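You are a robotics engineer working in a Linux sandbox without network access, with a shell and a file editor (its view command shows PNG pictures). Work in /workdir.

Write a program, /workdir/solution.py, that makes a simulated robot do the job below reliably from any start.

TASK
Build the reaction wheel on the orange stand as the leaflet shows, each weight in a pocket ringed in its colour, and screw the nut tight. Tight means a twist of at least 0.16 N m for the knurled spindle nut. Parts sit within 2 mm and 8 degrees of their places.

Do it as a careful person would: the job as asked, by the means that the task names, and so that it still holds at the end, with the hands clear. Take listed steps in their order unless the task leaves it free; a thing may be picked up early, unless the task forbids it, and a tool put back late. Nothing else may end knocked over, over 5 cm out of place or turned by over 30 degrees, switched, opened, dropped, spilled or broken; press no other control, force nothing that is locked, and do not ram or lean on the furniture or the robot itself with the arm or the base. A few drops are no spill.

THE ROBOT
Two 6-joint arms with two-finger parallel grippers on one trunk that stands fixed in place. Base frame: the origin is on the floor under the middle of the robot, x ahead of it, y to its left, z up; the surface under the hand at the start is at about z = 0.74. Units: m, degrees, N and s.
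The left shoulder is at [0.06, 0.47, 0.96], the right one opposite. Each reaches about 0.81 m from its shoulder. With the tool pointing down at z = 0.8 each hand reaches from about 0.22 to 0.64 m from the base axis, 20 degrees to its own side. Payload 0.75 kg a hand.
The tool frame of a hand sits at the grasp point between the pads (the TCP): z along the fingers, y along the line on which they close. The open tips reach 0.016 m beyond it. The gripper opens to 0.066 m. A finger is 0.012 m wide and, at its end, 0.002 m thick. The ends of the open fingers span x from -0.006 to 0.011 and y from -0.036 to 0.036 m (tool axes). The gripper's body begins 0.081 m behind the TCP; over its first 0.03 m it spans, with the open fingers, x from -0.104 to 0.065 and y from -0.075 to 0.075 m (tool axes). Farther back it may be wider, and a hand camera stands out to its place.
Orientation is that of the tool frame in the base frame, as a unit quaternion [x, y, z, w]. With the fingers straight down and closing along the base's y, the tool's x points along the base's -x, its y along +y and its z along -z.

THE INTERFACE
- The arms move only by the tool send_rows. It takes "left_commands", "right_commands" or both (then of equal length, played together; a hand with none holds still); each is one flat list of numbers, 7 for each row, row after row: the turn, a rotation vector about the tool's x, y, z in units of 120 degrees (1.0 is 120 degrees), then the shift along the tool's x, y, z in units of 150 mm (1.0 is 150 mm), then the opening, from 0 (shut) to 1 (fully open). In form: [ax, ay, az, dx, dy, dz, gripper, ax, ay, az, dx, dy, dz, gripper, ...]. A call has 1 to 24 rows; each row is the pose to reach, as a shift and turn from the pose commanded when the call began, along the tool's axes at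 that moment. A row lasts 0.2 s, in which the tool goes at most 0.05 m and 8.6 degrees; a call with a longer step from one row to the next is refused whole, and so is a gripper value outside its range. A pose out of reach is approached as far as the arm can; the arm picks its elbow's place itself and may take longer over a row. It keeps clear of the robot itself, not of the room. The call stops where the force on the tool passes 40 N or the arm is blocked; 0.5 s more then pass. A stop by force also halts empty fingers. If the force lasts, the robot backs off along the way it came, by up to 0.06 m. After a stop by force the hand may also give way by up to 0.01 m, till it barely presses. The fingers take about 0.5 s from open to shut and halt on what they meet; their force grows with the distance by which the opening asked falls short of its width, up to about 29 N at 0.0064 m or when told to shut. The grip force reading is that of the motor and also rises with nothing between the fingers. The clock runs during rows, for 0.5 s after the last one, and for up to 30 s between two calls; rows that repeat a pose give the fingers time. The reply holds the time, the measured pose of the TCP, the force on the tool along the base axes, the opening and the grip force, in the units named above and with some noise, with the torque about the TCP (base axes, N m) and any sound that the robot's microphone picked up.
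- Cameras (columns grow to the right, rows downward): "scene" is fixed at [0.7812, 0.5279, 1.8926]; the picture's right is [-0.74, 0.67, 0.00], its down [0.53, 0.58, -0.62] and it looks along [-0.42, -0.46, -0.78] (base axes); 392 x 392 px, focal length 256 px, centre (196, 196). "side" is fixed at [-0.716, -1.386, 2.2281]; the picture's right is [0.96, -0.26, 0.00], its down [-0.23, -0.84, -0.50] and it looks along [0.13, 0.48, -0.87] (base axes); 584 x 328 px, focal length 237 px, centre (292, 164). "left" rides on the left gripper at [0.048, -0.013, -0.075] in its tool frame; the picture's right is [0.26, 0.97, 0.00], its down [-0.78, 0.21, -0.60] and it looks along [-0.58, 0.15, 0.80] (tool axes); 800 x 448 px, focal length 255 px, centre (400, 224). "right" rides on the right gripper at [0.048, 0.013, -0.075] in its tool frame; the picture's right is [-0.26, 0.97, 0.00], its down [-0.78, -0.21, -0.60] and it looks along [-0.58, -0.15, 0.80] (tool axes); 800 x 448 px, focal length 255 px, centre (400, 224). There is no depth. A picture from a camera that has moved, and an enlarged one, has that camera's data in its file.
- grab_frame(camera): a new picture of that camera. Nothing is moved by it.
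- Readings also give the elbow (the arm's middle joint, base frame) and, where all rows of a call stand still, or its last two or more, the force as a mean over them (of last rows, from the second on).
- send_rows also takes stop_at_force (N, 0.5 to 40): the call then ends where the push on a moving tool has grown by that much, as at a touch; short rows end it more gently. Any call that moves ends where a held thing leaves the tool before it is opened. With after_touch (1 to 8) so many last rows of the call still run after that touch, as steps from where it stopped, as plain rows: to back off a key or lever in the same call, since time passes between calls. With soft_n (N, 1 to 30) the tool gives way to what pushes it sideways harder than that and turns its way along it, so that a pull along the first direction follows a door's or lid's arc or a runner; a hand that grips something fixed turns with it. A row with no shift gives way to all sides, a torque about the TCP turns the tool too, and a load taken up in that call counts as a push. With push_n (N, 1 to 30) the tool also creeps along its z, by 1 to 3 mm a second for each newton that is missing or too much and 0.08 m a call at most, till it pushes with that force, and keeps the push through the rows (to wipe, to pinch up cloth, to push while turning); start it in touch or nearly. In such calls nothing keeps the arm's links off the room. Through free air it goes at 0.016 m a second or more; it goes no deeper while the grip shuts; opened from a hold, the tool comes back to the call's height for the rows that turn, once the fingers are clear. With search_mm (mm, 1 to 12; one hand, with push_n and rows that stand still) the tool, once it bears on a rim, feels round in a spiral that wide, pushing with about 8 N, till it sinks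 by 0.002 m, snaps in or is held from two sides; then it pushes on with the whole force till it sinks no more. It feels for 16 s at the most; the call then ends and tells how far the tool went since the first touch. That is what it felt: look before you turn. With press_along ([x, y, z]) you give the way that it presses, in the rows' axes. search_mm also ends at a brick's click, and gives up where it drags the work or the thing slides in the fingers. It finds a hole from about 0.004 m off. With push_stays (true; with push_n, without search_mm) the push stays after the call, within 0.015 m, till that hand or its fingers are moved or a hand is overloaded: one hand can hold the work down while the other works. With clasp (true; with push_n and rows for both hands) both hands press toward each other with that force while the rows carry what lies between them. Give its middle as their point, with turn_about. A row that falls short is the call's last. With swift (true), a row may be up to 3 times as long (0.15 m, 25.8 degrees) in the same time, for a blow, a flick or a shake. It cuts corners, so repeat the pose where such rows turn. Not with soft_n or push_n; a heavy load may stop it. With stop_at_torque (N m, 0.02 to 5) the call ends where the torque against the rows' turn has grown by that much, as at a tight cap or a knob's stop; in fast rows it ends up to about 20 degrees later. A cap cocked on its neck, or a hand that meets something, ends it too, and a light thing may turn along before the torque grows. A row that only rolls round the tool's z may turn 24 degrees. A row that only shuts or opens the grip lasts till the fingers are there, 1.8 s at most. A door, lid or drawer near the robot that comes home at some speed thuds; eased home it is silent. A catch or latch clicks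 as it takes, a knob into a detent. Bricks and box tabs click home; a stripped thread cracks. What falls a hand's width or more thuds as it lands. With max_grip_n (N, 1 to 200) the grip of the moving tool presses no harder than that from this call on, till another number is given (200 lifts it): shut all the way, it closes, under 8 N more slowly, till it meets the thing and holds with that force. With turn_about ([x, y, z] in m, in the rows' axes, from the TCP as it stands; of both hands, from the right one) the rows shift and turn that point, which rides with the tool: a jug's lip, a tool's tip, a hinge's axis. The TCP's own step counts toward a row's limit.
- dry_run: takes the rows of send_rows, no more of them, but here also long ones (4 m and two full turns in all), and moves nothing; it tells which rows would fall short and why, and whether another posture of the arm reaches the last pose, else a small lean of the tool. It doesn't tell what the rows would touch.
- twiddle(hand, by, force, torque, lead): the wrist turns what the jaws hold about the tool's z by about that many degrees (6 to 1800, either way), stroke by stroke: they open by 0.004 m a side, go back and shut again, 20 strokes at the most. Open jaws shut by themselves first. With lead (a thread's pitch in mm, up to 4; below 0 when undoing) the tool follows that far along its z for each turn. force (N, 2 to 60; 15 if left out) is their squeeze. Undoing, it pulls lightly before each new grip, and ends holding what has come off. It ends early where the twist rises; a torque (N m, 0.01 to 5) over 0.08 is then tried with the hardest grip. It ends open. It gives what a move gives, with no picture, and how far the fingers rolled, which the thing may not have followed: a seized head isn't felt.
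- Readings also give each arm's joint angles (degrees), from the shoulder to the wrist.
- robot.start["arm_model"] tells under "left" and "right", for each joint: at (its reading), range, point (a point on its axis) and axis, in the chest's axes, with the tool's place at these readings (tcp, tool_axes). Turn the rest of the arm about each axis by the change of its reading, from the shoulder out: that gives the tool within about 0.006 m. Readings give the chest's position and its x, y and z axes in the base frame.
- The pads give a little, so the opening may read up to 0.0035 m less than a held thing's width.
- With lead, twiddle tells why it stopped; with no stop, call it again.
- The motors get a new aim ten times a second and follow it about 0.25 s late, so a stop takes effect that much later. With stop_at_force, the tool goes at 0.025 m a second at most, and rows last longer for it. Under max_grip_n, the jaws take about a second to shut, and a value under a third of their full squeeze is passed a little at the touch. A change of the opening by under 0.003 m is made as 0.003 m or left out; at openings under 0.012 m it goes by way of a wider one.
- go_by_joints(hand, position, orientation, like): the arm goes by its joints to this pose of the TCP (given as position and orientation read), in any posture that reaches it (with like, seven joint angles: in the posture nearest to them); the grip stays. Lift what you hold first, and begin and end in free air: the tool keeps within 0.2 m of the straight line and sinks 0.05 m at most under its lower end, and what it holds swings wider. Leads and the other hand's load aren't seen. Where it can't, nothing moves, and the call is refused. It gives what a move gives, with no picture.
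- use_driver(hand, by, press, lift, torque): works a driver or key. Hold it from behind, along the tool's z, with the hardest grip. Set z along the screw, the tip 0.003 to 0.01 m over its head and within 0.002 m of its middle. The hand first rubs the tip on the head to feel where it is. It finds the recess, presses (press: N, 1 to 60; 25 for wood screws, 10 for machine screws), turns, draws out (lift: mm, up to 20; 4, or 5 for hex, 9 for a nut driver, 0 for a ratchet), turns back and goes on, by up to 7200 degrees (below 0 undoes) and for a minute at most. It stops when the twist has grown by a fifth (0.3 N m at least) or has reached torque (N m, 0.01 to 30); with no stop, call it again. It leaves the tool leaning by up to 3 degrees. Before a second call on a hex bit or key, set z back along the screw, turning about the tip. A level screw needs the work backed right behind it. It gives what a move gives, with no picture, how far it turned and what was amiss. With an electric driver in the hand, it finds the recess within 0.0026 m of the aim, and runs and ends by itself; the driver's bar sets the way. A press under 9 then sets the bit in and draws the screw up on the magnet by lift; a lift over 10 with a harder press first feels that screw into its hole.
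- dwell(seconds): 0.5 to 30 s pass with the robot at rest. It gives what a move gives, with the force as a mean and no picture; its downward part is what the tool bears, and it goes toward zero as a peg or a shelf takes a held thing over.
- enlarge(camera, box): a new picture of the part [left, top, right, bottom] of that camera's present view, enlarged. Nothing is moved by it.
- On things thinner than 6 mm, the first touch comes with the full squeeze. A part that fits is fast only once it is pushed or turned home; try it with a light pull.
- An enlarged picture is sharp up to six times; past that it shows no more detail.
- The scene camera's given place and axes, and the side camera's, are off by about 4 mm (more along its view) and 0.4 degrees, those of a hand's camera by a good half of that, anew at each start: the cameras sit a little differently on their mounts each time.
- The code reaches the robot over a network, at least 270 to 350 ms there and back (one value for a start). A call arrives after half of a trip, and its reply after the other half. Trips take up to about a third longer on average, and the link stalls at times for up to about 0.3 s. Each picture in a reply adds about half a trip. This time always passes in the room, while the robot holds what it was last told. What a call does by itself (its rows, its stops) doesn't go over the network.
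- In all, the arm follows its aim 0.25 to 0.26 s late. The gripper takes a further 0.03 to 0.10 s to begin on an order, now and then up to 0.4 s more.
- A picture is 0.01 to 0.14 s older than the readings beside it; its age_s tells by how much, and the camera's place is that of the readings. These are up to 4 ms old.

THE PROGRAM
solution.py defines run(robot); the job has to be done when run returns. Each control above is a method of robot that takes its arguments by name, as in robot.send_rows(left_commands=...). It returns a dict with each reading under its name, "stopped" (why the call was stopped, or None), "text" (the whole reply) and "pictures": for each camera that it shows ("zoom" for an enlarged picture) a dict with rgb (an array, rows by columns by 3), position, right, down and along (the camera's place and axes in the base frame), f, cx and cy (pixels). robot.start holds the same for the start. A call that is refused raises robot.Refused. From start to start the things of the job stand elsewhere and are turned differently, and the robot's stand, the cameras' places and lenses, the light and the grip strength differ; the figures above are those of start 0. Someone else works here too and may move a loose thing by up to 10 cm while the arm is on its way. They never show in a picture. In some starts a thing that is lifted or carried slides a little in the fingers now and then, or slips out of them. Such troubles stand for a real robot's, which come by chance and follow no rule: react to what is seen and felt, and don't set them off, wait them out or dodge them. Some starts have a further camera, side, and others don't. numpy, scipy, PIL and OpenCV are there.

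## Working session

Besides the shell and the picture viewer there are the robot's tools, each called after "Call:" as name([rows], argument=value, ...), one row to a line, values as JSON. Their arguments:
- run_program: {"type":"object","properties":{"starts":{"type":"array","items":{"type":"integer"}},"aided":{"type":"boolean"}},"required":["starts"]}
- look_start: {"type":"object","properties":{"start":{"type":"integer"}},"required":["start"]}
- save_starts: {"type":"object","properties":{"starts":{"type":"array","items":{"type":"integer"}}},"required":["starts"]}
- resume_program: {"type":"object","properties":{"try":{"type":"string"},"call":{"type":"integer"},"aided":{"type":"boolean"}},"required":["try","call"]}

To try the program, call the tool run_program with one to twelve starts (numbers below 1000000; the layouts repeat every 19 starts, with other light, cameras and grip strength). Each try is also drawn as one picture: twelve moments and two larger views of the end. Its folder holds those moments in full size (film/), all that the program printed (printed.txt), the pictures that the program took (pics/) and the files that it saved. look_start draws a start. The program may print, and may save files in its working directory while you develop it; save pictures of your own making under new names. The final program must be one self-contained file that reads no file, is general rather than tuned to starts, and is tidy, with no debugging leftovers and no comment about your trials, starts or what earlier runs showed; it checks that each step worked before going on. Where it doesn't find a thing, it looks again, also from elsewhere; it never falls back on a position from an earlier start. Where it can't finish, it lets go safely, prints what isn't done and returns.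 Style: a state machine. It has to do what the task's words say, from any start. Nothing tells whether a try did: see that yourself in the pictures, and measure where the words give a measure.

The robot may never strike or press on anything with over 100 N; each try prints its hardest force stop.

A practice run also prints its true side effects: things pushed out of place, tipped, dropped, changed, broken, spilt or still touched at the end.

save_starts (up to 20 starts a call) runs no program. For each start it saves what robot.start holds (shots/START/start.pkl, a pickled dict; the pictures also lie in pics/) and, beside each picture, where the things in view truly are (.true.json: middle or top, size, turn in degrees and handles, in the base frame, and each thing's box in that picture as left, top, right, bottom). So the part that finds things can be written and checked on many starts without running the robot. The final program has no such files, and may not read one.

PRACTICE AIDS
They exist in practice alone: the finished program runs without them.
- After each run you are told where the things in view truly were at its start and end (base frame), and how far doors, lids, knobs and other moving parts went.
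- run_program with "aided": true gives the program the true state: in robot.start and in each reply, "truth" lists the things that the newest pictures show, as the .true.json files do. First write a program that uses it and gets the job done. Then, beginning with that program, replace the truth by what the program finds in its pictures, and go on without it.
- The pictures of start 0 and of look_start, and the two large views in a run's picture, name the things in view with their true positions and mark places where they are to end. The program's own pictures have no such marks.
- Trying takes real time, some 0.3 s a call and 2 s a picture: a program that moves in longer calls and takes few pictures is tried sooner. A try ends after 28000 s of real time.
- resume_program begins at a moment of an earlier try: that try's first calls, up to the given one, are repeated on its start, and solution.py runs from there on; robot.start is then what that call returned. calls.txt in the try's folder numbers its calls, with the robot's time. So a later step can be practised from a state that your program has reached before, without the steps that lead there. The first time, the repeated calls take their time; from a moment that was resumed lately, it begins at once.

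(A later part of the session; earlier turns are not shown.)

View /workdir/tmp/m.png

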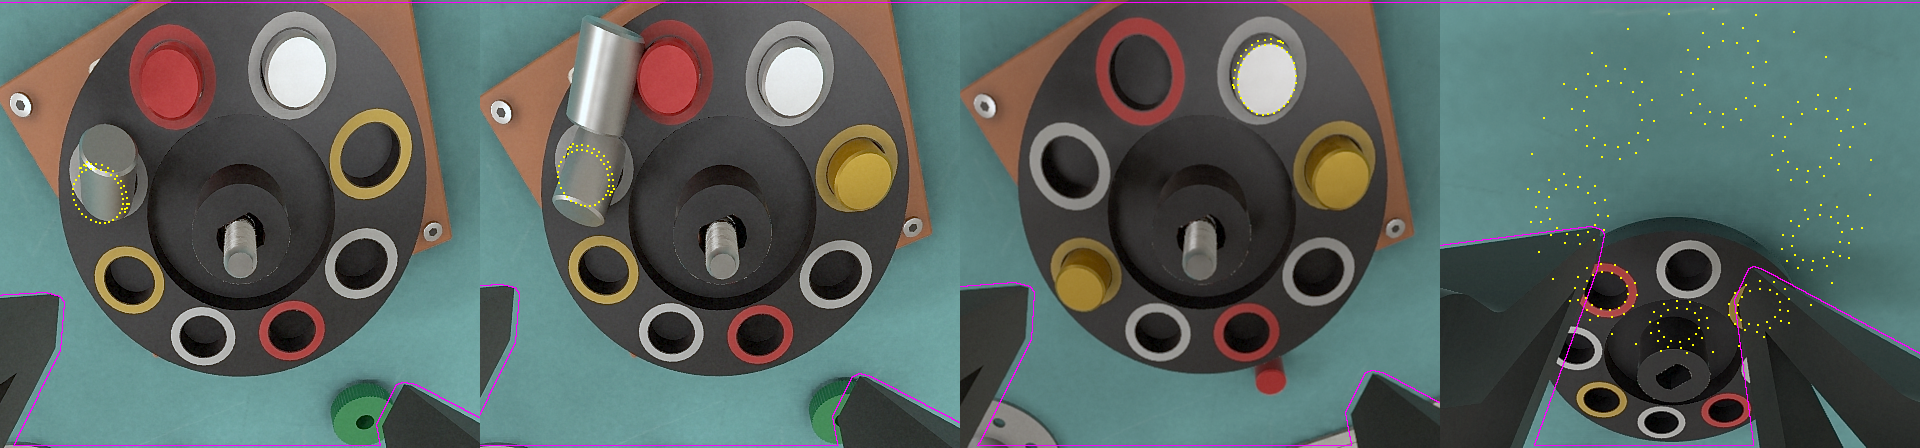

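```bash
cd /workdir && wc -l src/*.py && cat src/a_core.py src/c_arm.py
```

```text
  129 src/a_core.py
  252 src/b_vision.py
  216 src/c_arm.py
  173 src/d_bench.py
  100 src/e_plan.py
  500 src/f_job.py
   32 src/x1.py
   15 src/x2.py
   51 src/x3.py
   54 src/x4.py
   23 src/x5.py
   27 src/x6.py
   28 src/x7.py
   50 src/x8.py
   18 src/x9.py
   40 src/x_exp.py
   51 src/y_arm.py
   80 src/z_dev.py
 1839 total
import copy
import enum
import itertools
import math
from collections import Counter, namedtuple

import cv2
import numpy as np
from scipy.optimize import least_squares
from scipy.spatial.transform import Rotation

MM = 0.001
DEG = math.pi / 180
TABLE = 0.74
X, Y, Z = np.eye(3)


# ---------------------------------------------------------------- poses

def turn(vector):
    """Rotation matrix of a rotation vector."""
    return cv2.Rodrigues(np.asarray(vector, float))[0]


def turn_of(matrix):
    """Rotation vector of a rotation matrix."""
    return Rotation.from_matrix(matrix).as_rotvec()


def pose(position=(0, 0, 0), rotation=np.eye(3)):
    T = np.eye(4)
    T[:3, :3] = rotation
    T[:3, 3] = position
    return T


def inv(T):
    return pose(-T[:3, 3] @ T[:3, :3], T[:3, :3].T)


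def step(twist):
    """Pose of a small motion given as (rotation vector, shift)."""
    return pose(twist[3:], turn(twist[:3]))


def step_between(A, B):
    """The motion from pose A to pose B, in the axes of A."""
    D = inv(A) @ B
    return np.r_[turn_of(D[:3, :3]), D[:3, 3]]


def apply(T, points):
    return points @ T[:3, :3].T + T[:3, 3]


def shifted(T, shift):
    return pose(T[:3, 3] + shift, T[:3, :3])


def raised(T, height):
    """Pose T, lifted to at least this height over the table."""
    return shifted(T, max(0.0, TABLE + height - T[2, 3]) * Z)


def upright(T):
    """Pose T, turned the shortest way until its z points up."""
    return pose(T[:3, 3], Rotation.align_vectors([Z], [T[:3, 2]])[0].as_matrix() @ T[:3, :3])


def tilt_of(T):
    return math.acos(min(T[2, 2], 1.0))


def norm(v):
    return np.linalg.norm(v, axis=-1)


def wrap(angle, period=2 * math.pi):
    return (angle + period / 2) % period - period / 2


# ---------------------------------------------------------------- arm geometry

SHOULDER = {'left': np.array([0.06, 0.47, 0.96]), 'right': np.array([0.06, -0.47, 0.96])}
UPPER_ARM, ELBOW_OFFSET, FOREARM, HAND = 0.3, 0.05955, 0.3, 0.1998
LINKS = np.array([[0, 0, 0], [0, 0, 0], [ELBOW_OFFSET, 0, UPPER_ARM], [0, 0, FOREARM], [0, 0, 0], [0, 0, HAND]])
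AXES = np.array([Z, Y, Y, Z, Y, Z])
FINGERS_DOWN = np.diag([-1.0, 1.0, -1.0])


def forward(q):
    """Tool pose relative to the shoulder, with the joints' axes and places."""
    R, p, axes, places = np.eye(3), np.zeros(3), [], []
    for link, axis, angle in zip(LINKS, AXES, q):
        p = p + R @ link
        axes.append(R @ axis)
        places.append(p)
        R = R @ turn(axis * angle)
    return pose(p, R), np.array(axes), np.array(places)


def inverse(T):
    """Joint angles (elbow up, wrist bent down) for a tool pose relative to the shoulder."""
    wrist = T[:3, 3] - HAND * T[:3, 2]
    upper, lean = math.hypot(ELBOW_OFFSET, UPPER_ARM), math.atan2(ELBOW_OFFSET, UPPER_ARM)
    bend = math.acos(np.clip((wrist @ wrist - upper ** 2 - FOREARM ** 2) / (2 * upper * FOREARM), -1, 1))
    base = math.atan2(wrist[1], wrist[0])
    shoulder = (math.atan2(norm(wrist[:2]), wrist[2]) - lean
                - math.atan2(FOREARM * math.sin(bend), upper + FOREARM * math.cos(bend)))
    M = (turn(Z * base) @ turn(Y * (shoulder + bend + lean))).T @ T[:3, :3]
    return np.array([base, shoulder, bend + lean, math.atan2(M[1, 2], M[0, 2]),
                     math.acos(np.clip(M[2, 2], -1, 1)), math.atan2(M[2, 1], -M[2, 0])])


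def route(start, goal, count):
    """Joint angles that take the tool along a straight line, turning as the joints would."""
    origin, end = forward(start)[0][:3, 3], forward(goal)[0][:3, 3]
    return [inverse(pose(origin + share * (end - origin), forward(start + share * (goal - start))[0][:3, :3]))
            for share in np.arange(1, count + 1) / count]


def bearing(side, point):
    d = np.asarray(point)[:2] - SHOULDER[side][:2]
    return math.atan2(d[1], d[0])


def aimed(side, point, lean=0.0, roll=0.0):
    """Tool axes at a point: fingers down, leaning away from the shoulder, then turned about the vertical."""
    return turn(Z * (bearing(side, point) + roll)) @ turn(-Y * lean) @ FINGERS_DOWN


# ---------------------------------------------------------------- one arm with its camera

OPEN = 0.066
FEEL = 4.0
PITCH, ROLL = np.eye(6)[[1, 5]]
# The soft joints come to rest short of their command: by LAG when sinking, the shoulder by CLIMB more when rising.
LAG, CLIMB = np.array([0, 0.2, 0.2, -0.1, -0.3, 0.1]) * DEG, -1.7 * DEG
# How far the true arm may be from the read one: in its joints, at its foot and at its hand.
DOUBT = np.r_[0.02, 0.015, 0.015, 0.04, 0.03, 0.05, leeway(0.5, 0.1, 3, 5), leeway(0.3, 0.3, 1, 1)]


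class Slipped(Exception):
    """The part has left the fingers."""


class Blocked(Exception):
    """The arm could not follow its rows."""


def camera_of(picture):
    axes = np.array([picture['right'], picture['down'], picture['along']]).T
    return pose(picture['position'], Rotation.from_matrix(axes).as_matrix())


class Arm:
    """Keeps track of the joint angles commanded, and of how the true arm differs from its readings."""

    def __init__(self, robot, side):
        self.robot, self.side, self.reading = robot, side, robot.start
        picture = robot.start['pictures'][side]
        self.given_mount = self.mount = inv(self.read_pose) @ camera_of(picture)
        self.balance = white_balance(picture)
        self.errors, self.sightings = np.zeros(len(DOUBT)), []
        self.lag, self.command = LAG.copy(), self.joints + LAG
        self.opening, self.holding, self.held = OPEN, None, None

    def read(self, name):
        return np.array(self.reading[f'{self.side}_{name}'])

    @property
    def read_pose(self):
        return pose(self.read('position'), Rotation.from_quat(self.read('orientation')).as_matrix())

    @property
    def joints(self):
        return inverse(shifted(self.read_pose, -SHOULDER[self.side]))

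    @property
    def pose(self):
        return self.pose_at(self.joints)

    @property
    def push(self):
        """Upward force on the tool, with the joints' friction in it."""
        return self.read('ft_force')[2]

    def pose_at(self, joints, errors=None):
        """The true pose of the tool at these readings."""
        errors = self.errors if errors is None else errors
        return shifted(step(errors[6:12]) @ forward(joints + errors[:6])[0] @ step(errors[12:]), SHOULDER[self.side])

    def joints_for(self, T):
        own = inv(step(self.errors[6:12])) @ shifted(T, -SHOULDER[self.side]) @ inv(step(self.errors[12:]))
        return inverse(own) - self.errors[:6]

    def ease(self, T):
        """How far the elbow stays from being stretched at pose T; negative if the arm cannot go there."""
        q = self.joints_for(T) / DEG
        fits = abs(q[0]) < 150 and -60 < q[1] < 98 and q[2] < 165 and 14 < q[4] < 118 and max(abs(q[[3, 5]])) < 165
        return (q[2] - 28) * DEG if fits else -1.0

    def play(self, path, opening=None, **options):
        """Runs through a list of joint commands."""
        self.opening = self.opening if opening is None else opening
        for first in range(0, len(path), 20):
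            origin, rows = forward(self.command)[0], []
            for joints in path[first:first + 20]:
                move = step_between(origin, forward(joints)[0])
                rows += [*move[:3] / (120 * DEG), *move[3:] / 0.15, min(self.opening / OPEN, 1.0)]
            self.reading = self.robot.send_rows(**{f'{self.side}_commands': [float(v) for v in rows]}, **options)
            self.command = self.joints + self.lag if self.reading['stopped'] else joints
            if self.holding and not self.grips(self.holding):
                raise Slipped
            if self.reading['stopped']:
                raise Blocked(self.reading['stopped'])

    def grips(self, kind):
        return -4 * MM < self.read('finger_gap') - kind.width < 2 * MM

    def set_fingers(self, opening, **options):
        if opening:
            self.holding = None
        self.play([self.command] * 4, opening, **options)

    def move(self, T, pace=0.03, opening=None):
        """Goes straight to a pose, `pace` metres a row."""
        start, goal = self.command - self.lag, self.joints_for(T)
        climb = PITCH * CLIMB * (goal[1] < self.joints[1] - 0.5 * DEG)
        for count in itertools.count(max(1, math.ceil(norm(T[:3, 3] - self.pose_at(start)[:3, 3]) / pace))):
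            path = [q + self.lag + climb * min(1, (k + 1) / 3) for k, q in enumerate(route(start, goal, count))]
            path.append(goal + self.lag + climb)
            poses = [forward(q)[0] for q in [self.command] + path]
            steps = np.array([step_between(*pair) for pair in zip(poses, poses[1:])])
            if norm(steps[:, :3]).max() < 7.5 * DEG and norm(steps[:, 3:]).max() < 0.047:
                return self.play(path, opening)

    def look(self, point=None, size=0.0):
        """A picture from the hand, enlarged round a point so that it shows `size` metres from top to bottom."""
        if point is None:
            picture = self.robot.grab_frame(camera=self.side)['pictures'][self.side]
        else:
            whole = View(self.robot.start['pictures'][self.side], self.pose @ self.mount)
            frame = np.array(whole.free.shape[::-1])
            box = frame * np.clip(size * whole.scale(point) / frame[1], 1 / 6, 1)
            corner = np.clip(whole.project(point) - box / 2, 0, frame - box)
            edges = [int(round(v)) for v in (*corner, *(corner + box))]
            picture = self.robot.enlarge(camera=self.side, box=edges)['pictures']['zoom']
        axes = (camera_of(picture) @ inv(self.given_mount))[:3, :3]
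        joints = inverse(pose(self.read('position') - SHOULDER[self.side], axes))
        tool = self.pose_at(joints)
        view = View(picture, tool @ self.mount, self.balance)
        view.joints, view.tool = joints, tool
        view.hide_fingers(tool, self.holding.width + 2 * MM if self.holding else self.read('finger_gap'))
        return view

    def find_mount(self):
        """Places the camera on the hand by where it sees the tips of the open fingers."""
        view = self.look(apply(self.pose, 0.008 * Z), 0.055)
        view.free[2:-2, 2:-2] = 1
        rough = best_match(view, fingertip_edges, shifts(view.tool, 7.5 * MM, 1.5 * MM, (X, Y, Z)), 1.5 * MM)
        tips = fit(view, fingertip_edges, rough, leeway(0, 0, 5, 5), 1.5 * MM)
        if tips.quality > 0.7:
            self.mount = inv(tips.pose) @ view.camera
        return tips.quality > 0.7

    def calibrate(self, view, sighting, stand, stand_known):
        """Adds a sighting of the stand and solves for the arm's errors; returns the stand's pose."""
        spread = np.linalg.inv(sighting.information + np.eye(6)) + np.diag(leeway(0.08, 0.08, 0.25, 0.25) ** 2)
        self.sightings.append((view.joints, inv(view.tool) @ sighting.pose, np.linalg.cholesky(np.linalg.inv(spread)).T))
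        doubt = np.r_[DOUBT, 0.1, 0.02, 0.02]
        if stand_known:
            doubt[9:11], doubt[18:] = 0.02, 1e-6

        def misses(x):
            moved = stand @ step(np.r_[0, 0, x[18:], 0])
            return np.concatenate([weight @ step_between(self.pose_at(joints, x[:18]) @ seen, moved)
                                   for joints, seen, weight in self.sightings] + [x / doubt])

        x = least_squares(misses, np.r_[self.errors, 0, 0, 0], loss='soft_l1', f_scale=2, x_scale=doubt, max_nfev=20).x
        self.errors = x[:18]
        return stand @ step(np.r_[0, 0, x[18:], 0])


class Servo:
    """Fine motion of one point of the tool. It begins by sinking onto pose T in free air, to learn the lag there."""

    def __init__(self, arm, T, point):
        arm.move(T, 0.006)
        arm.lag[1] = (arm.command - arm.joints)[1]
        self.arm, self.axes, self.point = arm, T[:3, :3], point
        self.level, self.free_pushes = self.place[2], [arm.push]

    @property
    def place(self):
        return apply(self.arm.pose, self.point)

    @property
    def load(self):
        """The force with which the point bears on something."""
        return self.arm.push - np.median(self.free_pushes)

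    def nudge(self, target, sink=0.0, gain=0.0, sweep=0.0, wiggle=0.0):
        """One small step toward the vertical through a target, with the shoulder commanded lower by `sink`.

        The other joints learn their lag by `gain`. The wrist then swings the point through a spiral of
        radius `sweep`, and rolls to and fro by `wiggle`.
        """
        arm, joints, height = self.arm, self.arm.joints, self.place[2]
        self.level -= sink
        now, soon, low = (arm.joints_for(pose(np.r_[target[:2], z] - self.axes @ self.point, self.axes))
                          for z in (height, height - np.clip(sink, 0, MM), self.level))
        others = np.arange(6) != 1
        arm.lag[others] += gain * (now - joints)[others]
        path = [np.where(others, soon, low) + arm.lag]
        if sweep or wiggle:
            T, pivots, places = forward(joints)
            wrist = np.zeros((6, 2))
            wrist[3:5] = np.linalg.inv(np.cross(pivots[3:5], apply(T, self.point) - places[3:5]).T[:2])
            for phase in np.arange(1, 17) / 16 * math.pi:
                swing = sweep * math.sin(phase) * np.array([math.cos(5 * phase), math.sin(5 * phase)])
                path.append(path[0] + wrist @ swing + ROLL * wiggle * math.sin(2 * phase))
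        arm.play(path)
        dev.step(self, target, sink, gain, sweep)  #dev

    def centre(self, target, tolerance):
        """Brings the point straight over a target, in free air."""
        for _ in range(6):
            if norm((self.place - target)[:2]) < tolerance:
                break
            self.nudge(target, gain=0.5)

    def lower(self, target):
        """Lowers the point onto a target, or till something bears it."""
        for _ in range(30):
            above = self.place[2] - target[2]
            if above < 0.8 * MM or self.load > 3.5:
                break
            self.nudge(target, np.clip(0.7 * above, 1 * MM, 3.5 * MM), gain=0.4 * (self.load < 2))
            if self.load < 2.5:
                self.free_pushes.append(self.arm.push)

    def press(self, target, **options):
        """One step down, or up, toward bearing lightly on whatever is below."""
        self.nudge(target, np.clip(0.7 * MM * (FEEL - self.load), -2 * MM, 3 * MM), **options)
```

```bash
cd /workdir && cat src/f_job.py
```

```text
# ---------------------------------------------------------------- the job

State = enum.Enum('State', 'FIND_STAND CALIBRATE SURVEY CHOOSE SEARCH APPROACH GRASP SET_DOWN MOUNT CHECK '
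                           'START_NUT RUN_NUT_DOWN TIGHTEN RECOVER LEAVE DONE')

# Views of the stand for calibration: distance, lean, lean to the side, roll.
SIGHTS = [(0.26, 0, 0, 0), (0.23, 0, 15, 50), (0.21, 0, -15, -50), (0.19, 25, 0, 0), (0.18, 15, 20, 110),
          (0.18, 15, -20, -110), (0.16, 0, 0, 30), (0.15, 0, 0, 0)]
# Places to look at when surveying the table: hand, x, y, roll.
LOOKOUTS = [('right', 0.60, -0.12, 0), ('right', 0.45, -0.15, 0), ('right', 0.30, -0.15, -30), ('right', 0.35, 0.05, -20),
            ('left', 0.35, 0.30, 20), ('left', 0.50, 0.35, 0), ('left', 0.64, 0.28, 0), ('left', 0.62, 0.08, 0)]
MORE_LOOKOUTS = [(side, x, y, roll) for roll in (0, 70, -70) for side, ys in (('left', (0.05, 0.22, 0.42)), ('right', (-0.28, -0.12, 0.05)))
                 for x in (0.3, 0.44, 0.58, 0.68) for y in ys]
SEATING, TIGHT = 0.08, 0.225
STROKE = 150 * DEG
SETBACKS = 25


def viewpoint(arm, point, distance, lean=0, sideways=0, roll=0):
    """A tool pose from which the camera sees a point clear of the fingers, leaning more if the reach needs it."""
    for more in range(0, 51, 3):
        axes = aimed(arm.side, point, (lean + more) * DEG) @ turn(X * sideways * DEG) @ turn(Z * roll * DEG)
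        T = pose(point - axes @ [0.015, 0, distance], axes)
        if arm.ease(T) > 8 * DEG:
            return T
    return None


class Job:
    """The state machine. Each state is a method of the same name, which returns the next state."""

    def __init__(self, robot):
        self.robot = robot
        self.arms = {side: Arm(robot, side) for side in SHOULDER}
        self.left, self.right = self.arms['left'], self.arms['right']
        self.bench = self.planner = self.active = self.guess = None
        self.plan = self.pocket = self.wheel = self.servo = self.nut = None
        self.drag = []
        self.empty_pockets = list(range(len(RINGS)))
        self.tight = False
        self.setbacks = 0

    def run(self):
        state = State.FIND_STAND
        state = dev.begin(self, state)  #dev
        while state is not State.DONE:
            dev.state(self, state)  #dev
            try:
                state = getattr(self, state.name.lower())()
            except Slipped:
                state = self.setback('a part slipped out of the fingers', State.RECOVER)
            except (Blocked, self.robot.Refused) as reason:
                state = State.DONE if state is State.LEAVE else self.setback(f'a move was stopped: {reason}', State.RECOVER)
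        print('The wheel is built and the nut is tight.' if self.tight else 'Not done: ' + ', '.join(self.undone()) + '.')

    def setback(self, reason, state):
        print(f'Setback: {reason}.')
        self.setbacks += 1
        return state if self.setbacks < SETBACKS else State.LEAVE

    def undone(self):
        """The names of the parts that are not in place yet, in the leaflet's order."""
        mounted = [part.kind for part in self.bench.mounted] if self.bench else []
        steps = [kind for kind in (SPACER, WHEEL) if kind not in mounted] + [WEIGHTS[RINGS[k]] for k in self.empty_pockets]
        return [kind.name for kind in steps + [DISC] * (DISC not in mounted) + [NUT] * (not self.tight)]

    def missing(self):
        return Counter(self.undone()) - Counter(part.kind.name for part in self.bench.loose)

    def wanted(self):
        """The kinds of part that may go on next."""
        undone = self.undone()
        first = next(kind for kind in KINDS if kind.name == undone[0])
        return [kind for kind in WEIGHTS.values() if kind.name in undone] if first.shape is weight_edges else [first]

    # ------------------------------------------------------------ moving and looking

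    def park(self, arm):
        place = SHOULDER[arm.side] * [1, 0.8, 1] + [0.28, 0, 0.03]
        arm.move(raised(arm.pose, 0.15))
        arm.move(pose(place, aimed(arm.side, place)))

    def use(self, arm):
        """Gives the table to one arm."""
        if self.active is not arm:
            self.park(self.right if arm is self.left else self.left)
            self.active = arm
        return arm

    def travel(self, arm, T, opening=None):
        """Goes up and across to pose T or over it, as low as the things on the way allow."""
        points = hand_points(arm.opening if opening is None else max(opening, arm.opening))[0]
        if arm.holding:
            points = np.vstack([points, Part(arm.holding, arm.held).corners()])
        for height in (0.065, 0.09, 0.115, 0.14, 0.165):
            start, end = raised(arm.pose, height), raised(T, height)
            way = [start] + [arm.pose_at(q) for q in route(arm.joints_for(start), arm.joints_for(end), 16)]
            if min(self.bench.room(apply(each, points)).min() for each in way) > 0.017:
                break
        if start[2, 3] > arm.pose[2, 3] + 3 * MM:
            arm.move(start, 0.015)
        arm.move(end, opening=opening)

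    def look_at(self, side, x, y, roll):
        """A picture of a place on the table from high above it; None if that is out of the arm's reach."""
        T = viewpoint(self.arms[side], np.array([x, y, TABLE]), 0.23, roll=roll)
        if T is None:
            return None
        arm = self.use(self.arms[side])
        if arm.pose[2, 3] < TABLE + 0.14:
            arm.move(raised(arm.pose, 0.15))
        arm.move(T, opening=OPEN)
        return arm.look()

    def scan(self, arm):
        """Updates what is known of the table from where the hand is."""
        view = arm.look()
        if arm.holding:
            view.hide(Part(arm.holding, view.tool @ arm.held).corners(5 * MM))
        self.bench.note(view)

    @staticmethod
    def inspect(arm):
        """Measures the pose of the held part in the hand; False if the picture doesn't show it there."""
        kind, sightings = arm.holding, []
        view = arm.look(apply(arm.pose @ arm.held, kind.height / 2 * Z), 2 * kind.radius + 0.024)
        freedom = leeway(8, 5, 3, 3) if kind is WHEEL else leeway(8, 0, 3, 3) * [0.1, 1, 1, 1, 0.3, 1]
        for reach in (2 * MM, 5 * MM, 9 * MM):
            pivots = [pose(PAD, turn(Y * angle * DEG)) @ pose(-PAD) for angle in np.linspace(-3, 3, 11) * reach / MM]
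            poses = [T @ pivot @ arm.held for T in shifts(view.tool, reach, reach / 6, (X, Z)) for pivot in pivots]
            rough = best_match(view, kind.shape, spun(poses, (-3, 0, 3) if kind is WHEEL else (0,)), max(reach / 6, 0.6 * MM))
            sightings.append(fit(view, kind.shape, rough, freedom, 1 * MM))
            if sightings[-1].quality > 0.85:
                break
        seen = max(sightings, key=lambda each: each.quality)
        dev.held(arm, view, kind, seen)  #dev
        if seen.quality > 0.6:
            arm.held = inv(view.tool) @ seen.pose
        return seen.quality > 0.6

    # ------------------------------------------------------------ states: getting to know the table

    def find_stand(self):
        pictures = [self.robot.start['pictures'][camera] for camera in ('scene', 'left', 'right')]
        at_start = [View(picture, camera_of(picture), white_balance(picture)) for picture in pictures]
        from_above = (self.look_at(*lookout) for lookout in LOOKOUTS[::-1])
        for view in filter(None, itertools.chain(at_start[self.setbacks:], from_above)):
            places = spots(colours_at(view, colours(view), GRID + STAND.face * Z), STAND)
            if places:
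                self.guess = places[0]
                return State.CALIBRATE
        print('The orange stand is nowhere to be seen.')
        return State.LEAVE

    def calibrate(self):
        """Each arm views the stand from several sides, which shows how its readings err."""
        stand = None
        for arm in (self.left, self.right):
            self.use(arm).sightings, mount_found = [], False
            for sight in SIGHTS:
                middle = (self.guess if stand is None else stand[:3, 3]) + STAND.face * Z
                T = viewpoint(arm, middle, *sight)
                if T is None:
                    continue
                arm.move(T, opening=OPEN)
                mount_found = mount_found or arm.find_mount()
                view = arm.look(middle, 0.2 if len(arm.sightings) > 1 else 0.32)
                seen = self.sight_stand(view, stand, first=not arm.sightings) if mount_found else None
                if seen:
                    if stand is None:
                        yaw = wrap(math.atan2(seen.pose[1, 0], seen.pose[0, 0]), math.pi)
                        stand = pose(np.r_[seen.pose[:2, 3], TABLE], turn(Z * yaw))
                    stand = arm.calibrate(view, seen, stand, stand_known=arm is self.right)
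            dev.calibrated(arm, stand)  #dev
            if len(arm.sightings) < 5:
                return self.setback('the stand was not seen well', State.FIND_STAND)
        self.bench = Bench(stand)
        self.planner = Planner(self.bench, self.left, self.right)
        return State.SURVEY

    @staticmethod
    def sight_stand(view, stand, first):
        T = np.eye(4) if stand is None else stand
        if first:
            places = spots(colours_at(view, colours(view), GRID + STAND.face * Z), STAND)
            if not places:
                return None
            T = pose(places[0], T[:3, :3])
        angles = range(-88, 89, 4) if stand is None else range(-8, 9, 4)
        rough = measure(view, STAND, T, 0.018, leeway(4, 4, 10, 10), angles)
        seen = fit(view, stand_edges, rough.pose, leeway(4, 4, 10, 10), 2 * MM)
        dev.show('stand', view, STAND, seen)  #dev
        return seen if seen.quality > 0.65 else None

    def survey(self):
        for lookout in LOOKOUTS:
            view = self.look_at(*lookout)
            if view:
                self.bench.note(view)
        dev.bench(self)  #dev
        return State.CHOOSE

    def search(self):
        """Looks for a part that is wanted next, first near where a hand was last."""
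        near = self.active.pose[:2, 3]
        for lookout in sorted(MORE_LOOKOUTS, key=lambda each: norm(each[1:3] - near) + abs(each[3]) / 500):
            if not self.missing():
                return State.CHOOSE
            view = self.look_at(*lookout)
            if view:
                self.bench.note(view)
        print('Nowhere to be seen:', ', '.join(self.missing()) + '.')
        return State.LEAVE if self.missing() else State.CHOOSE

    # ------------------------------------------------------------ states: fetching a part

    def choose(self):
        planner, wanted = self.planner, self.wanted()
        parts = [part for part in self.bench.loose if part.kind in wanted]
        if self.missing():
            return State.SEARCH
        plans = []
        if WHEEL in wanted:
            # Parts that the wheel would shut in behind the stand are moved while there is room.
            plans = [planner.relay(part) for part in self.bench.loose
                     if part not in parts and not planner.direct(part, True) and not planner.relay(part, True)]
        plans = (list(filter(None, plans)) or list(filter(None, map(planner.direct, parts)))
                 or list(filter(None, map(planner.relay, parts))))
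        if not plans:
            self.bench.loose = [part for part in self.bench.loose if part not in parts]
            return self.setback(f'no way to take the {parts[0].kind.name}', State.SEARCH)
        self.plan = min(plans, key=lambda plan: plan.cost)
        dev.plan(self.plan)  #dev
        return State.APPROACH

    def approach(self):
        """Goes over the chosen part and looks whether the table is still as it was."""
        arm, part = self.use(self.plan.arm), self.plan.part
        self.travel(arm, raised(part.pose @ inv(self.plan.held), 0.13), OPEN)
        self.scan(arm)
        for now in self.bench.loose:
            if now.kind is part.kind and norm(now.place - part.place) < 8 * MM:
                part.pose[:3, 3] = now.place
                self.bench.loose[self.bench.loose.index(now)] = part
                return State.GRASP
        return self.setback(f'the {part.kind.name} is not where it was', State.CHOOSE)

    @staticmethod
    def seize(arm, part, held, **grip):
        """Comes down over a part, measures its place and shuts the fingers on it; False if it isn't there."""
        kind, T = part.kind, part.pose @ inv(held)
        over = (kind.height - kind.tips + 0.010) * Z
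        arm.move(shifted(T, over + 0.018 * Z), opening=kind.width + SPARE)
        servo = Servo(arm, shifted(T, over), held[:3, 3])
        view = arm.look(part.place + kind.height / 2 * Z, 2 * kind.radius + 0.035)
        seen = measure(view, kind, part.pose, 6 * MM, leeway(0, 5 * (kind is WHEEL), 5, 3))
        dev.show('grasp', view, kind, seen, part.pose)  #dev
        if seen.quality < 0.6:
            return False
        part.pose = seen.pose
        servo.centre(part.place, 1.2 * MM)
        servo.lower(part.place)
        arm.set_fingers(0.0, **grip)
        return arm.grips(kind)

    def grasp(self):
        arm, part, kind = self.plan.arm, self.plan.part, self.plan.part.kind
        self.bench.loose.remove(part)
        if not self.seize(arm, part, self.plan.held):
            return self.setback(f'the {kind.name} is not between the fingers', State.RECOVER)
        held = inv(arm.pose) @ part.pose
        arm.holding, arm.held = kind, shifted(held if kind is WHEEL else squared(held), -held[1, 3] * Y)
        arm.move(shifted(arm.pose, 0.045 * Z), 0.012)
        if not self.inspect(arm):
            return self.setback(f'the {kind.name} sits oddly in the fingers', State.SET_DOWN)
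        return State.MOUNT if self.plan.spot is None else State.SET_DOWN

    def set_down(self):
        """Puts the held part on the table where the left hand can take it."""
        arm, kind = self.active, self.active.holding
        T = self.planner.spot(arm, Part(kind, arm.pose @ arm.held), arm.held)
        if T is None:
            return self.setback(f'no room to put the {kind.name} down', State.LEAVE)
        place = apply(T, arm.held[:3, 3])
        self.travel(arm, shifted(T, 0.035 * Z))
        self.inspect(arm)
        rotation = upright(T @ arm.held)[:3, :3]
        servo = Servo(arm, pose(place + 0.012 * Z, rotation) @ inv(arm.held), arm.held[:3, 3])
        servo.lower(place - 3 * MM * Z)
        self.bench.loose.append(Part(kind, pose(np.r_[servo.place[:2], TABLE], rotation)))
        self.let_go(arm, kind.width + SPARE)
        return State.CHOOSE

    @staticmethod
    def let_go(arm, opening):
        arm.set_fingers(opening)
        arm.move(shifted(arm.pose, 0.045 * Z), 0.01)

    # ------------------------------------------------------------ states: building

    def seat(self, kind):
        """Where the foot of a part belongs, and the height at which it first meets the stand."""
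        if kind.shape is weight_edges:
            self.pocket = next(k for k in self.empty_pockets if RINGS[k] == kind.colour)
            return apply(self.wheel.pose, POCKETS[self.pocket] + POCKET_FLOOR * Z), self.wheel.place[2] + WHEEL.face
        return self.bench.on_spindle(SEAT[kind.name]), TABLE + TIP

    def mount(self):
        """Brings the held part over its place, checks how it sits in the fingers, and feeds it in."""
        arm, kind = self.left, self.left.holding
        seat, mouth = self.seat(kind)
        hover = np.r_[seat[:2], mouth + 0.014]
        cost, T = self.planner.mounting(kind, arm.held, hover)
        if cost == math.inf:
            return self.setback(f'the {kind.name} has turned too far in the fingers', State.SET_DOWN)
        self.travel(arm, shifted(T, 0.022 * Z))
        servo, before = Servo(arm, T, arm.held[:3, 3]), arm.held
        if not self.inspect(arm):
            return self.setback(f'the {kind.name} sits oddly in the fingers', State.SET_DOWN)
        if norm(step_between(before, arm.held)[:3]) > 2 * DEG:
            return self.setback(f'the {kind.name} has turned in the fingers', State.MOUNT)
        servo.point = arm.held[:3, 3]
        servo.centre(seat, 0.8 * MM)
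        servo.lower(np.r_[seat[:2], mouth + 5 * MM])
        servo.centre(seat, 0.45 * MM)
        if kind is NUT:
            self.servo = servo
            return State.START_NUT
        if not self.feed(servo, kind, seat, mouth):
            arm.move(shifted(arm.pose, (mouth + 0.03 - servo.place[2]) * Z), 0.008)
            return self.setback(f'the {kind.name} did not go in', State.MOUNT)
        self.let_go(arm, kind.width + 8 * MM)
        return State.CHECK

    @staticmethod
    def feed(servo, kind, seat, mouth):
        """Lowers a part to its seat under a light push, feeling round wherever it hangs. True if it got there."""
        target, lowest, stalls = seat, servo.place[2], 0
        slack = 5 * MM if kind.shape is weight_edges else 3 * MM
        for _ in range(70):
            place = servo.place
            if place[2] < lowest - 1.5 * MM:
                lowest, stalls = place[2], 0
                if place[2] < mouth - 3 * MM:
                    target = place if target is seat else target
            elif servo.load > 2.5:
                stalls += 1
            if place[2] - seat[2] < (slack if servo.load > 2.5 else -1.5 * MM):
                return True
            if stalls > 8:
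                break
            inside = target is not seat
            sweep = min(0.5 * MM * stalls, 1.5 * MM if inside else 3 * MM) * (stalls > 1)
            wiggle = 3 * DEG * stalls * (kind is WHEEL and inside)
            servo.press(target, gain=0.2 * (inside and servo.load < 2), sweep=sweep, wiggle=wiggle)
        return False

    def look_at_stand(self):
        """A close picture of the assembly from over the spindle, with what is known to stand on it masked."""
        arm, middle = self.use(self.left), self.bench.on_spindle(0.066)
        self.travel(arm, viewpoint(arm, middle, 0.085, lean=5), OPEN)
        return arm.look(middle, 0.125)

    def find_wheel(self, view, T, angles):
        """The mounted wheel in a picture, or None."""
        clear = copy.copy(view)
        clear.free = view.free.copy()
        hub = Part(SPACER, pose(self.bench.on_spindle(0.067)))
        for part in [hub] + self.bench.mounted[2:]:
            clear.hide(part.corners(1 * MM))
        seen = measure(clear, WHEEL, T, 1.5 * MM, leeway(0.2, 5, 2, 3), angles)
        dev.show('wheel', clear, WHEEL, seen, T)  #dev
        return seen if seen.quality > 0.55 else None

    def check(self):
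        """Looks whether the part that was let go last sits in its place."""
        kind = self.plan.part.kind
        view = self.look_at_stand()
        if kind.shape is weight_edges:
            seen = self.find_wheel(view, self.wheel.pose, range(-12, 13, 2))
            if seen is None:
                return self.setback('the wheel is not to be seen', State.CHECK)
            self.wheel.pose = upright(seen.pose)
        seat, mouth = self.seat(kind)
        rotation = self.bench.stand[:3, :3] @ turn(Z * 90 * DEG)
        heights = np.arange(-2 * MM, mouth - seat[2] + 2 * MM, MM)
        poses = spun([pose(seat + height * Z, rotation) for height in heights], range(-14, 15, 2) if kind is WHEEL else (0,))
        shape = cap_edges if kind.shape is weight_edges else kind.shape
        freedom = leeway(1, 5, 2, 3) if kind is WHEEL else leeway(3, 0, 1, 1)
        seen = fit(view, shape, best_match(view, shape, poses, MM), freedom, 1.5 * MM)
        dev.show('check', view, kind._replace(shape=shape), seen, pose(seat, rotation))  #dev
        if seen.quality < 0.5:
            return self.setback(f'the {kind.name} is not on the stand', State.RECOVER)
        part = Part(kind, upright(seen.pose))
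        if norm(part.place - seat) > 2.5 * MM or tilt_of(seen.pose) > 6 * DEG:
            self.bench.loose.append(part)
            return self.setback(f'the {kind.name} is not down in its place', State.CHOOSE)
        self.bench.mounted.append(part)
        if kind is WHEEL:
            self.wheel = part
        elif kind.shape is weight_edges:
            self.empty_pockets.remove(self.pocket)
        return State.CHOOSE

    # ------------------------------------------------------------ states: the nut

    def roll(self, angle, **options):
        """Turns the left hand about its own axis; returns the torque against it."""
        arm, count = self.left, math.ceil(abs(angle) / (20 * DEG))
        arm.play([arm.command + ROLL * angle * k / count for k in range(1, count + 1)], **options)
        dev.roll(arm)  #dev
        return arm.read('wrist_torque')[2]

    def regrip(self, roll, force):
        """Takes the nut on the spindle anew, with the hand rolled back to an angle; False if it isn't there."""
        arm = self.left
        arm.set_fingers(NUT.width + SPARE)
        self.roll(-roll - arm.joints[5])
        self.nut.pose = facing(arm, self.nut.place, roll)
        return self.seize(arm, self.nut, hold(NUT, 0.0, centred=True), max_grip_n=force)

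    def start_nut(self):
        """Sets the nut on the spindle, gives it a first turn, and tries with a light pull whether the thread took."""
        arm, servo, tip = self.left, self.servo, self.bench.on_spindle(TIP)
        for _ in range(10):
            servo.press(tip)
            if servo.load > 2.5:
                break
        servo.press(tip, sweep=1.2 * MM)
        self.drag = [self.roll(STROKE - arm.joints[5])]
        resting, height = arm.command, servo.place[2]
        arm.play([resting - PITCH * k * DEG for k in (1.5, 2.5, 3.4)])
        dev.step(servo, tip, 0, 0, 0)  #dev
        if servo.place[2] > height + 3.5 * MM:
            arm.move(shifted(arm.pose, 0.025 * Z), 0.008)
            return self.setback('the nut did not take the thread', State.MOUNT)
        arm.play([resting - PITCH * 1 * DEG] * 2)
        self.nut = Part(NUT, pose(tip))
        return State.RUN_NUT_DOWN

    def run_nut_down(self):
        """Turns the nut stroke by stroke with a light grip, till it meets the disc."""
        for _ in range(8):
            if not self.regrip(STROKE, 10):
                return self.setback('the nut is not on the spindle', State.RECOVER)
            while self.left.joints[5] < STROKE - 15 * DEG:
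                self.drag.append(self.roll(30 * DEG))
                if self.drag[-1] > np.median(self.drag) + SEATING:
                    return State.TIGHTEN
        return self.setback('the nut turns without end', State.LEAVE)

    def tighten(self):
        """Turns the nut in small steps with the full grip, till the torque is well over what is asked."""
        for _ in range(3):
            self.regrip(30 * DEG, 200)
            dev.nut(self)  #dev
            twists = [0.0] * 3
            while not self.tight and len(twists) < 30:
                twists.append(self.roll(1.5 * DEG) - np.median(self.drag))
                self.tight = np.mean(twists[-3:]) > TIGHT
            if self.tight:
                break
        dev.nut(self)  #dev
        self.let_go(self.left, NUT.width + 10 * MM)
        return State.LEAVE

    # ------------------------------------------------------------ states: trouble, and the end

    def recover(self):
        """Lifts the hand clear after a mishap, and looks at where it happened."""
        arm = self.active
        if arm.holding and arm.grips(arm.holding):
            arm.move(shifted(arm.pose, 0.04 * Z), 0.01)
            return State.SET_DOWN
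        dev.lost(self)  #dev
        arm.set_fingers(max(arm.read('finger_gap') + 8 * MM, 0.02), max_grip_n=200)
        arm.move(raised(arm.pose, 0.15), 0.015)
        arm.set_fingers(OPEN)
        if self.bench is None:
            return State.FIND_STAND
        self.scan(arm)
        return State.CHOOSE

    def leave(self):
        """Lets go of anything still held, close over the table, and takes both hands away."""
        for arm in self.arms.values():
            if arm.holding:
                servo = Servo(arm, arm.pose, arm.held[:3, 3])
                servo.lower(np.r_[servo.place[:2], TABLE])
                self.let_go(arm, arm.holding.width + SPARE)
            self.park(arm)
        return State.DONE


def run(robot):
    dev.run(robot)  #dev
    return  #dev
    Job(robot).run()
```

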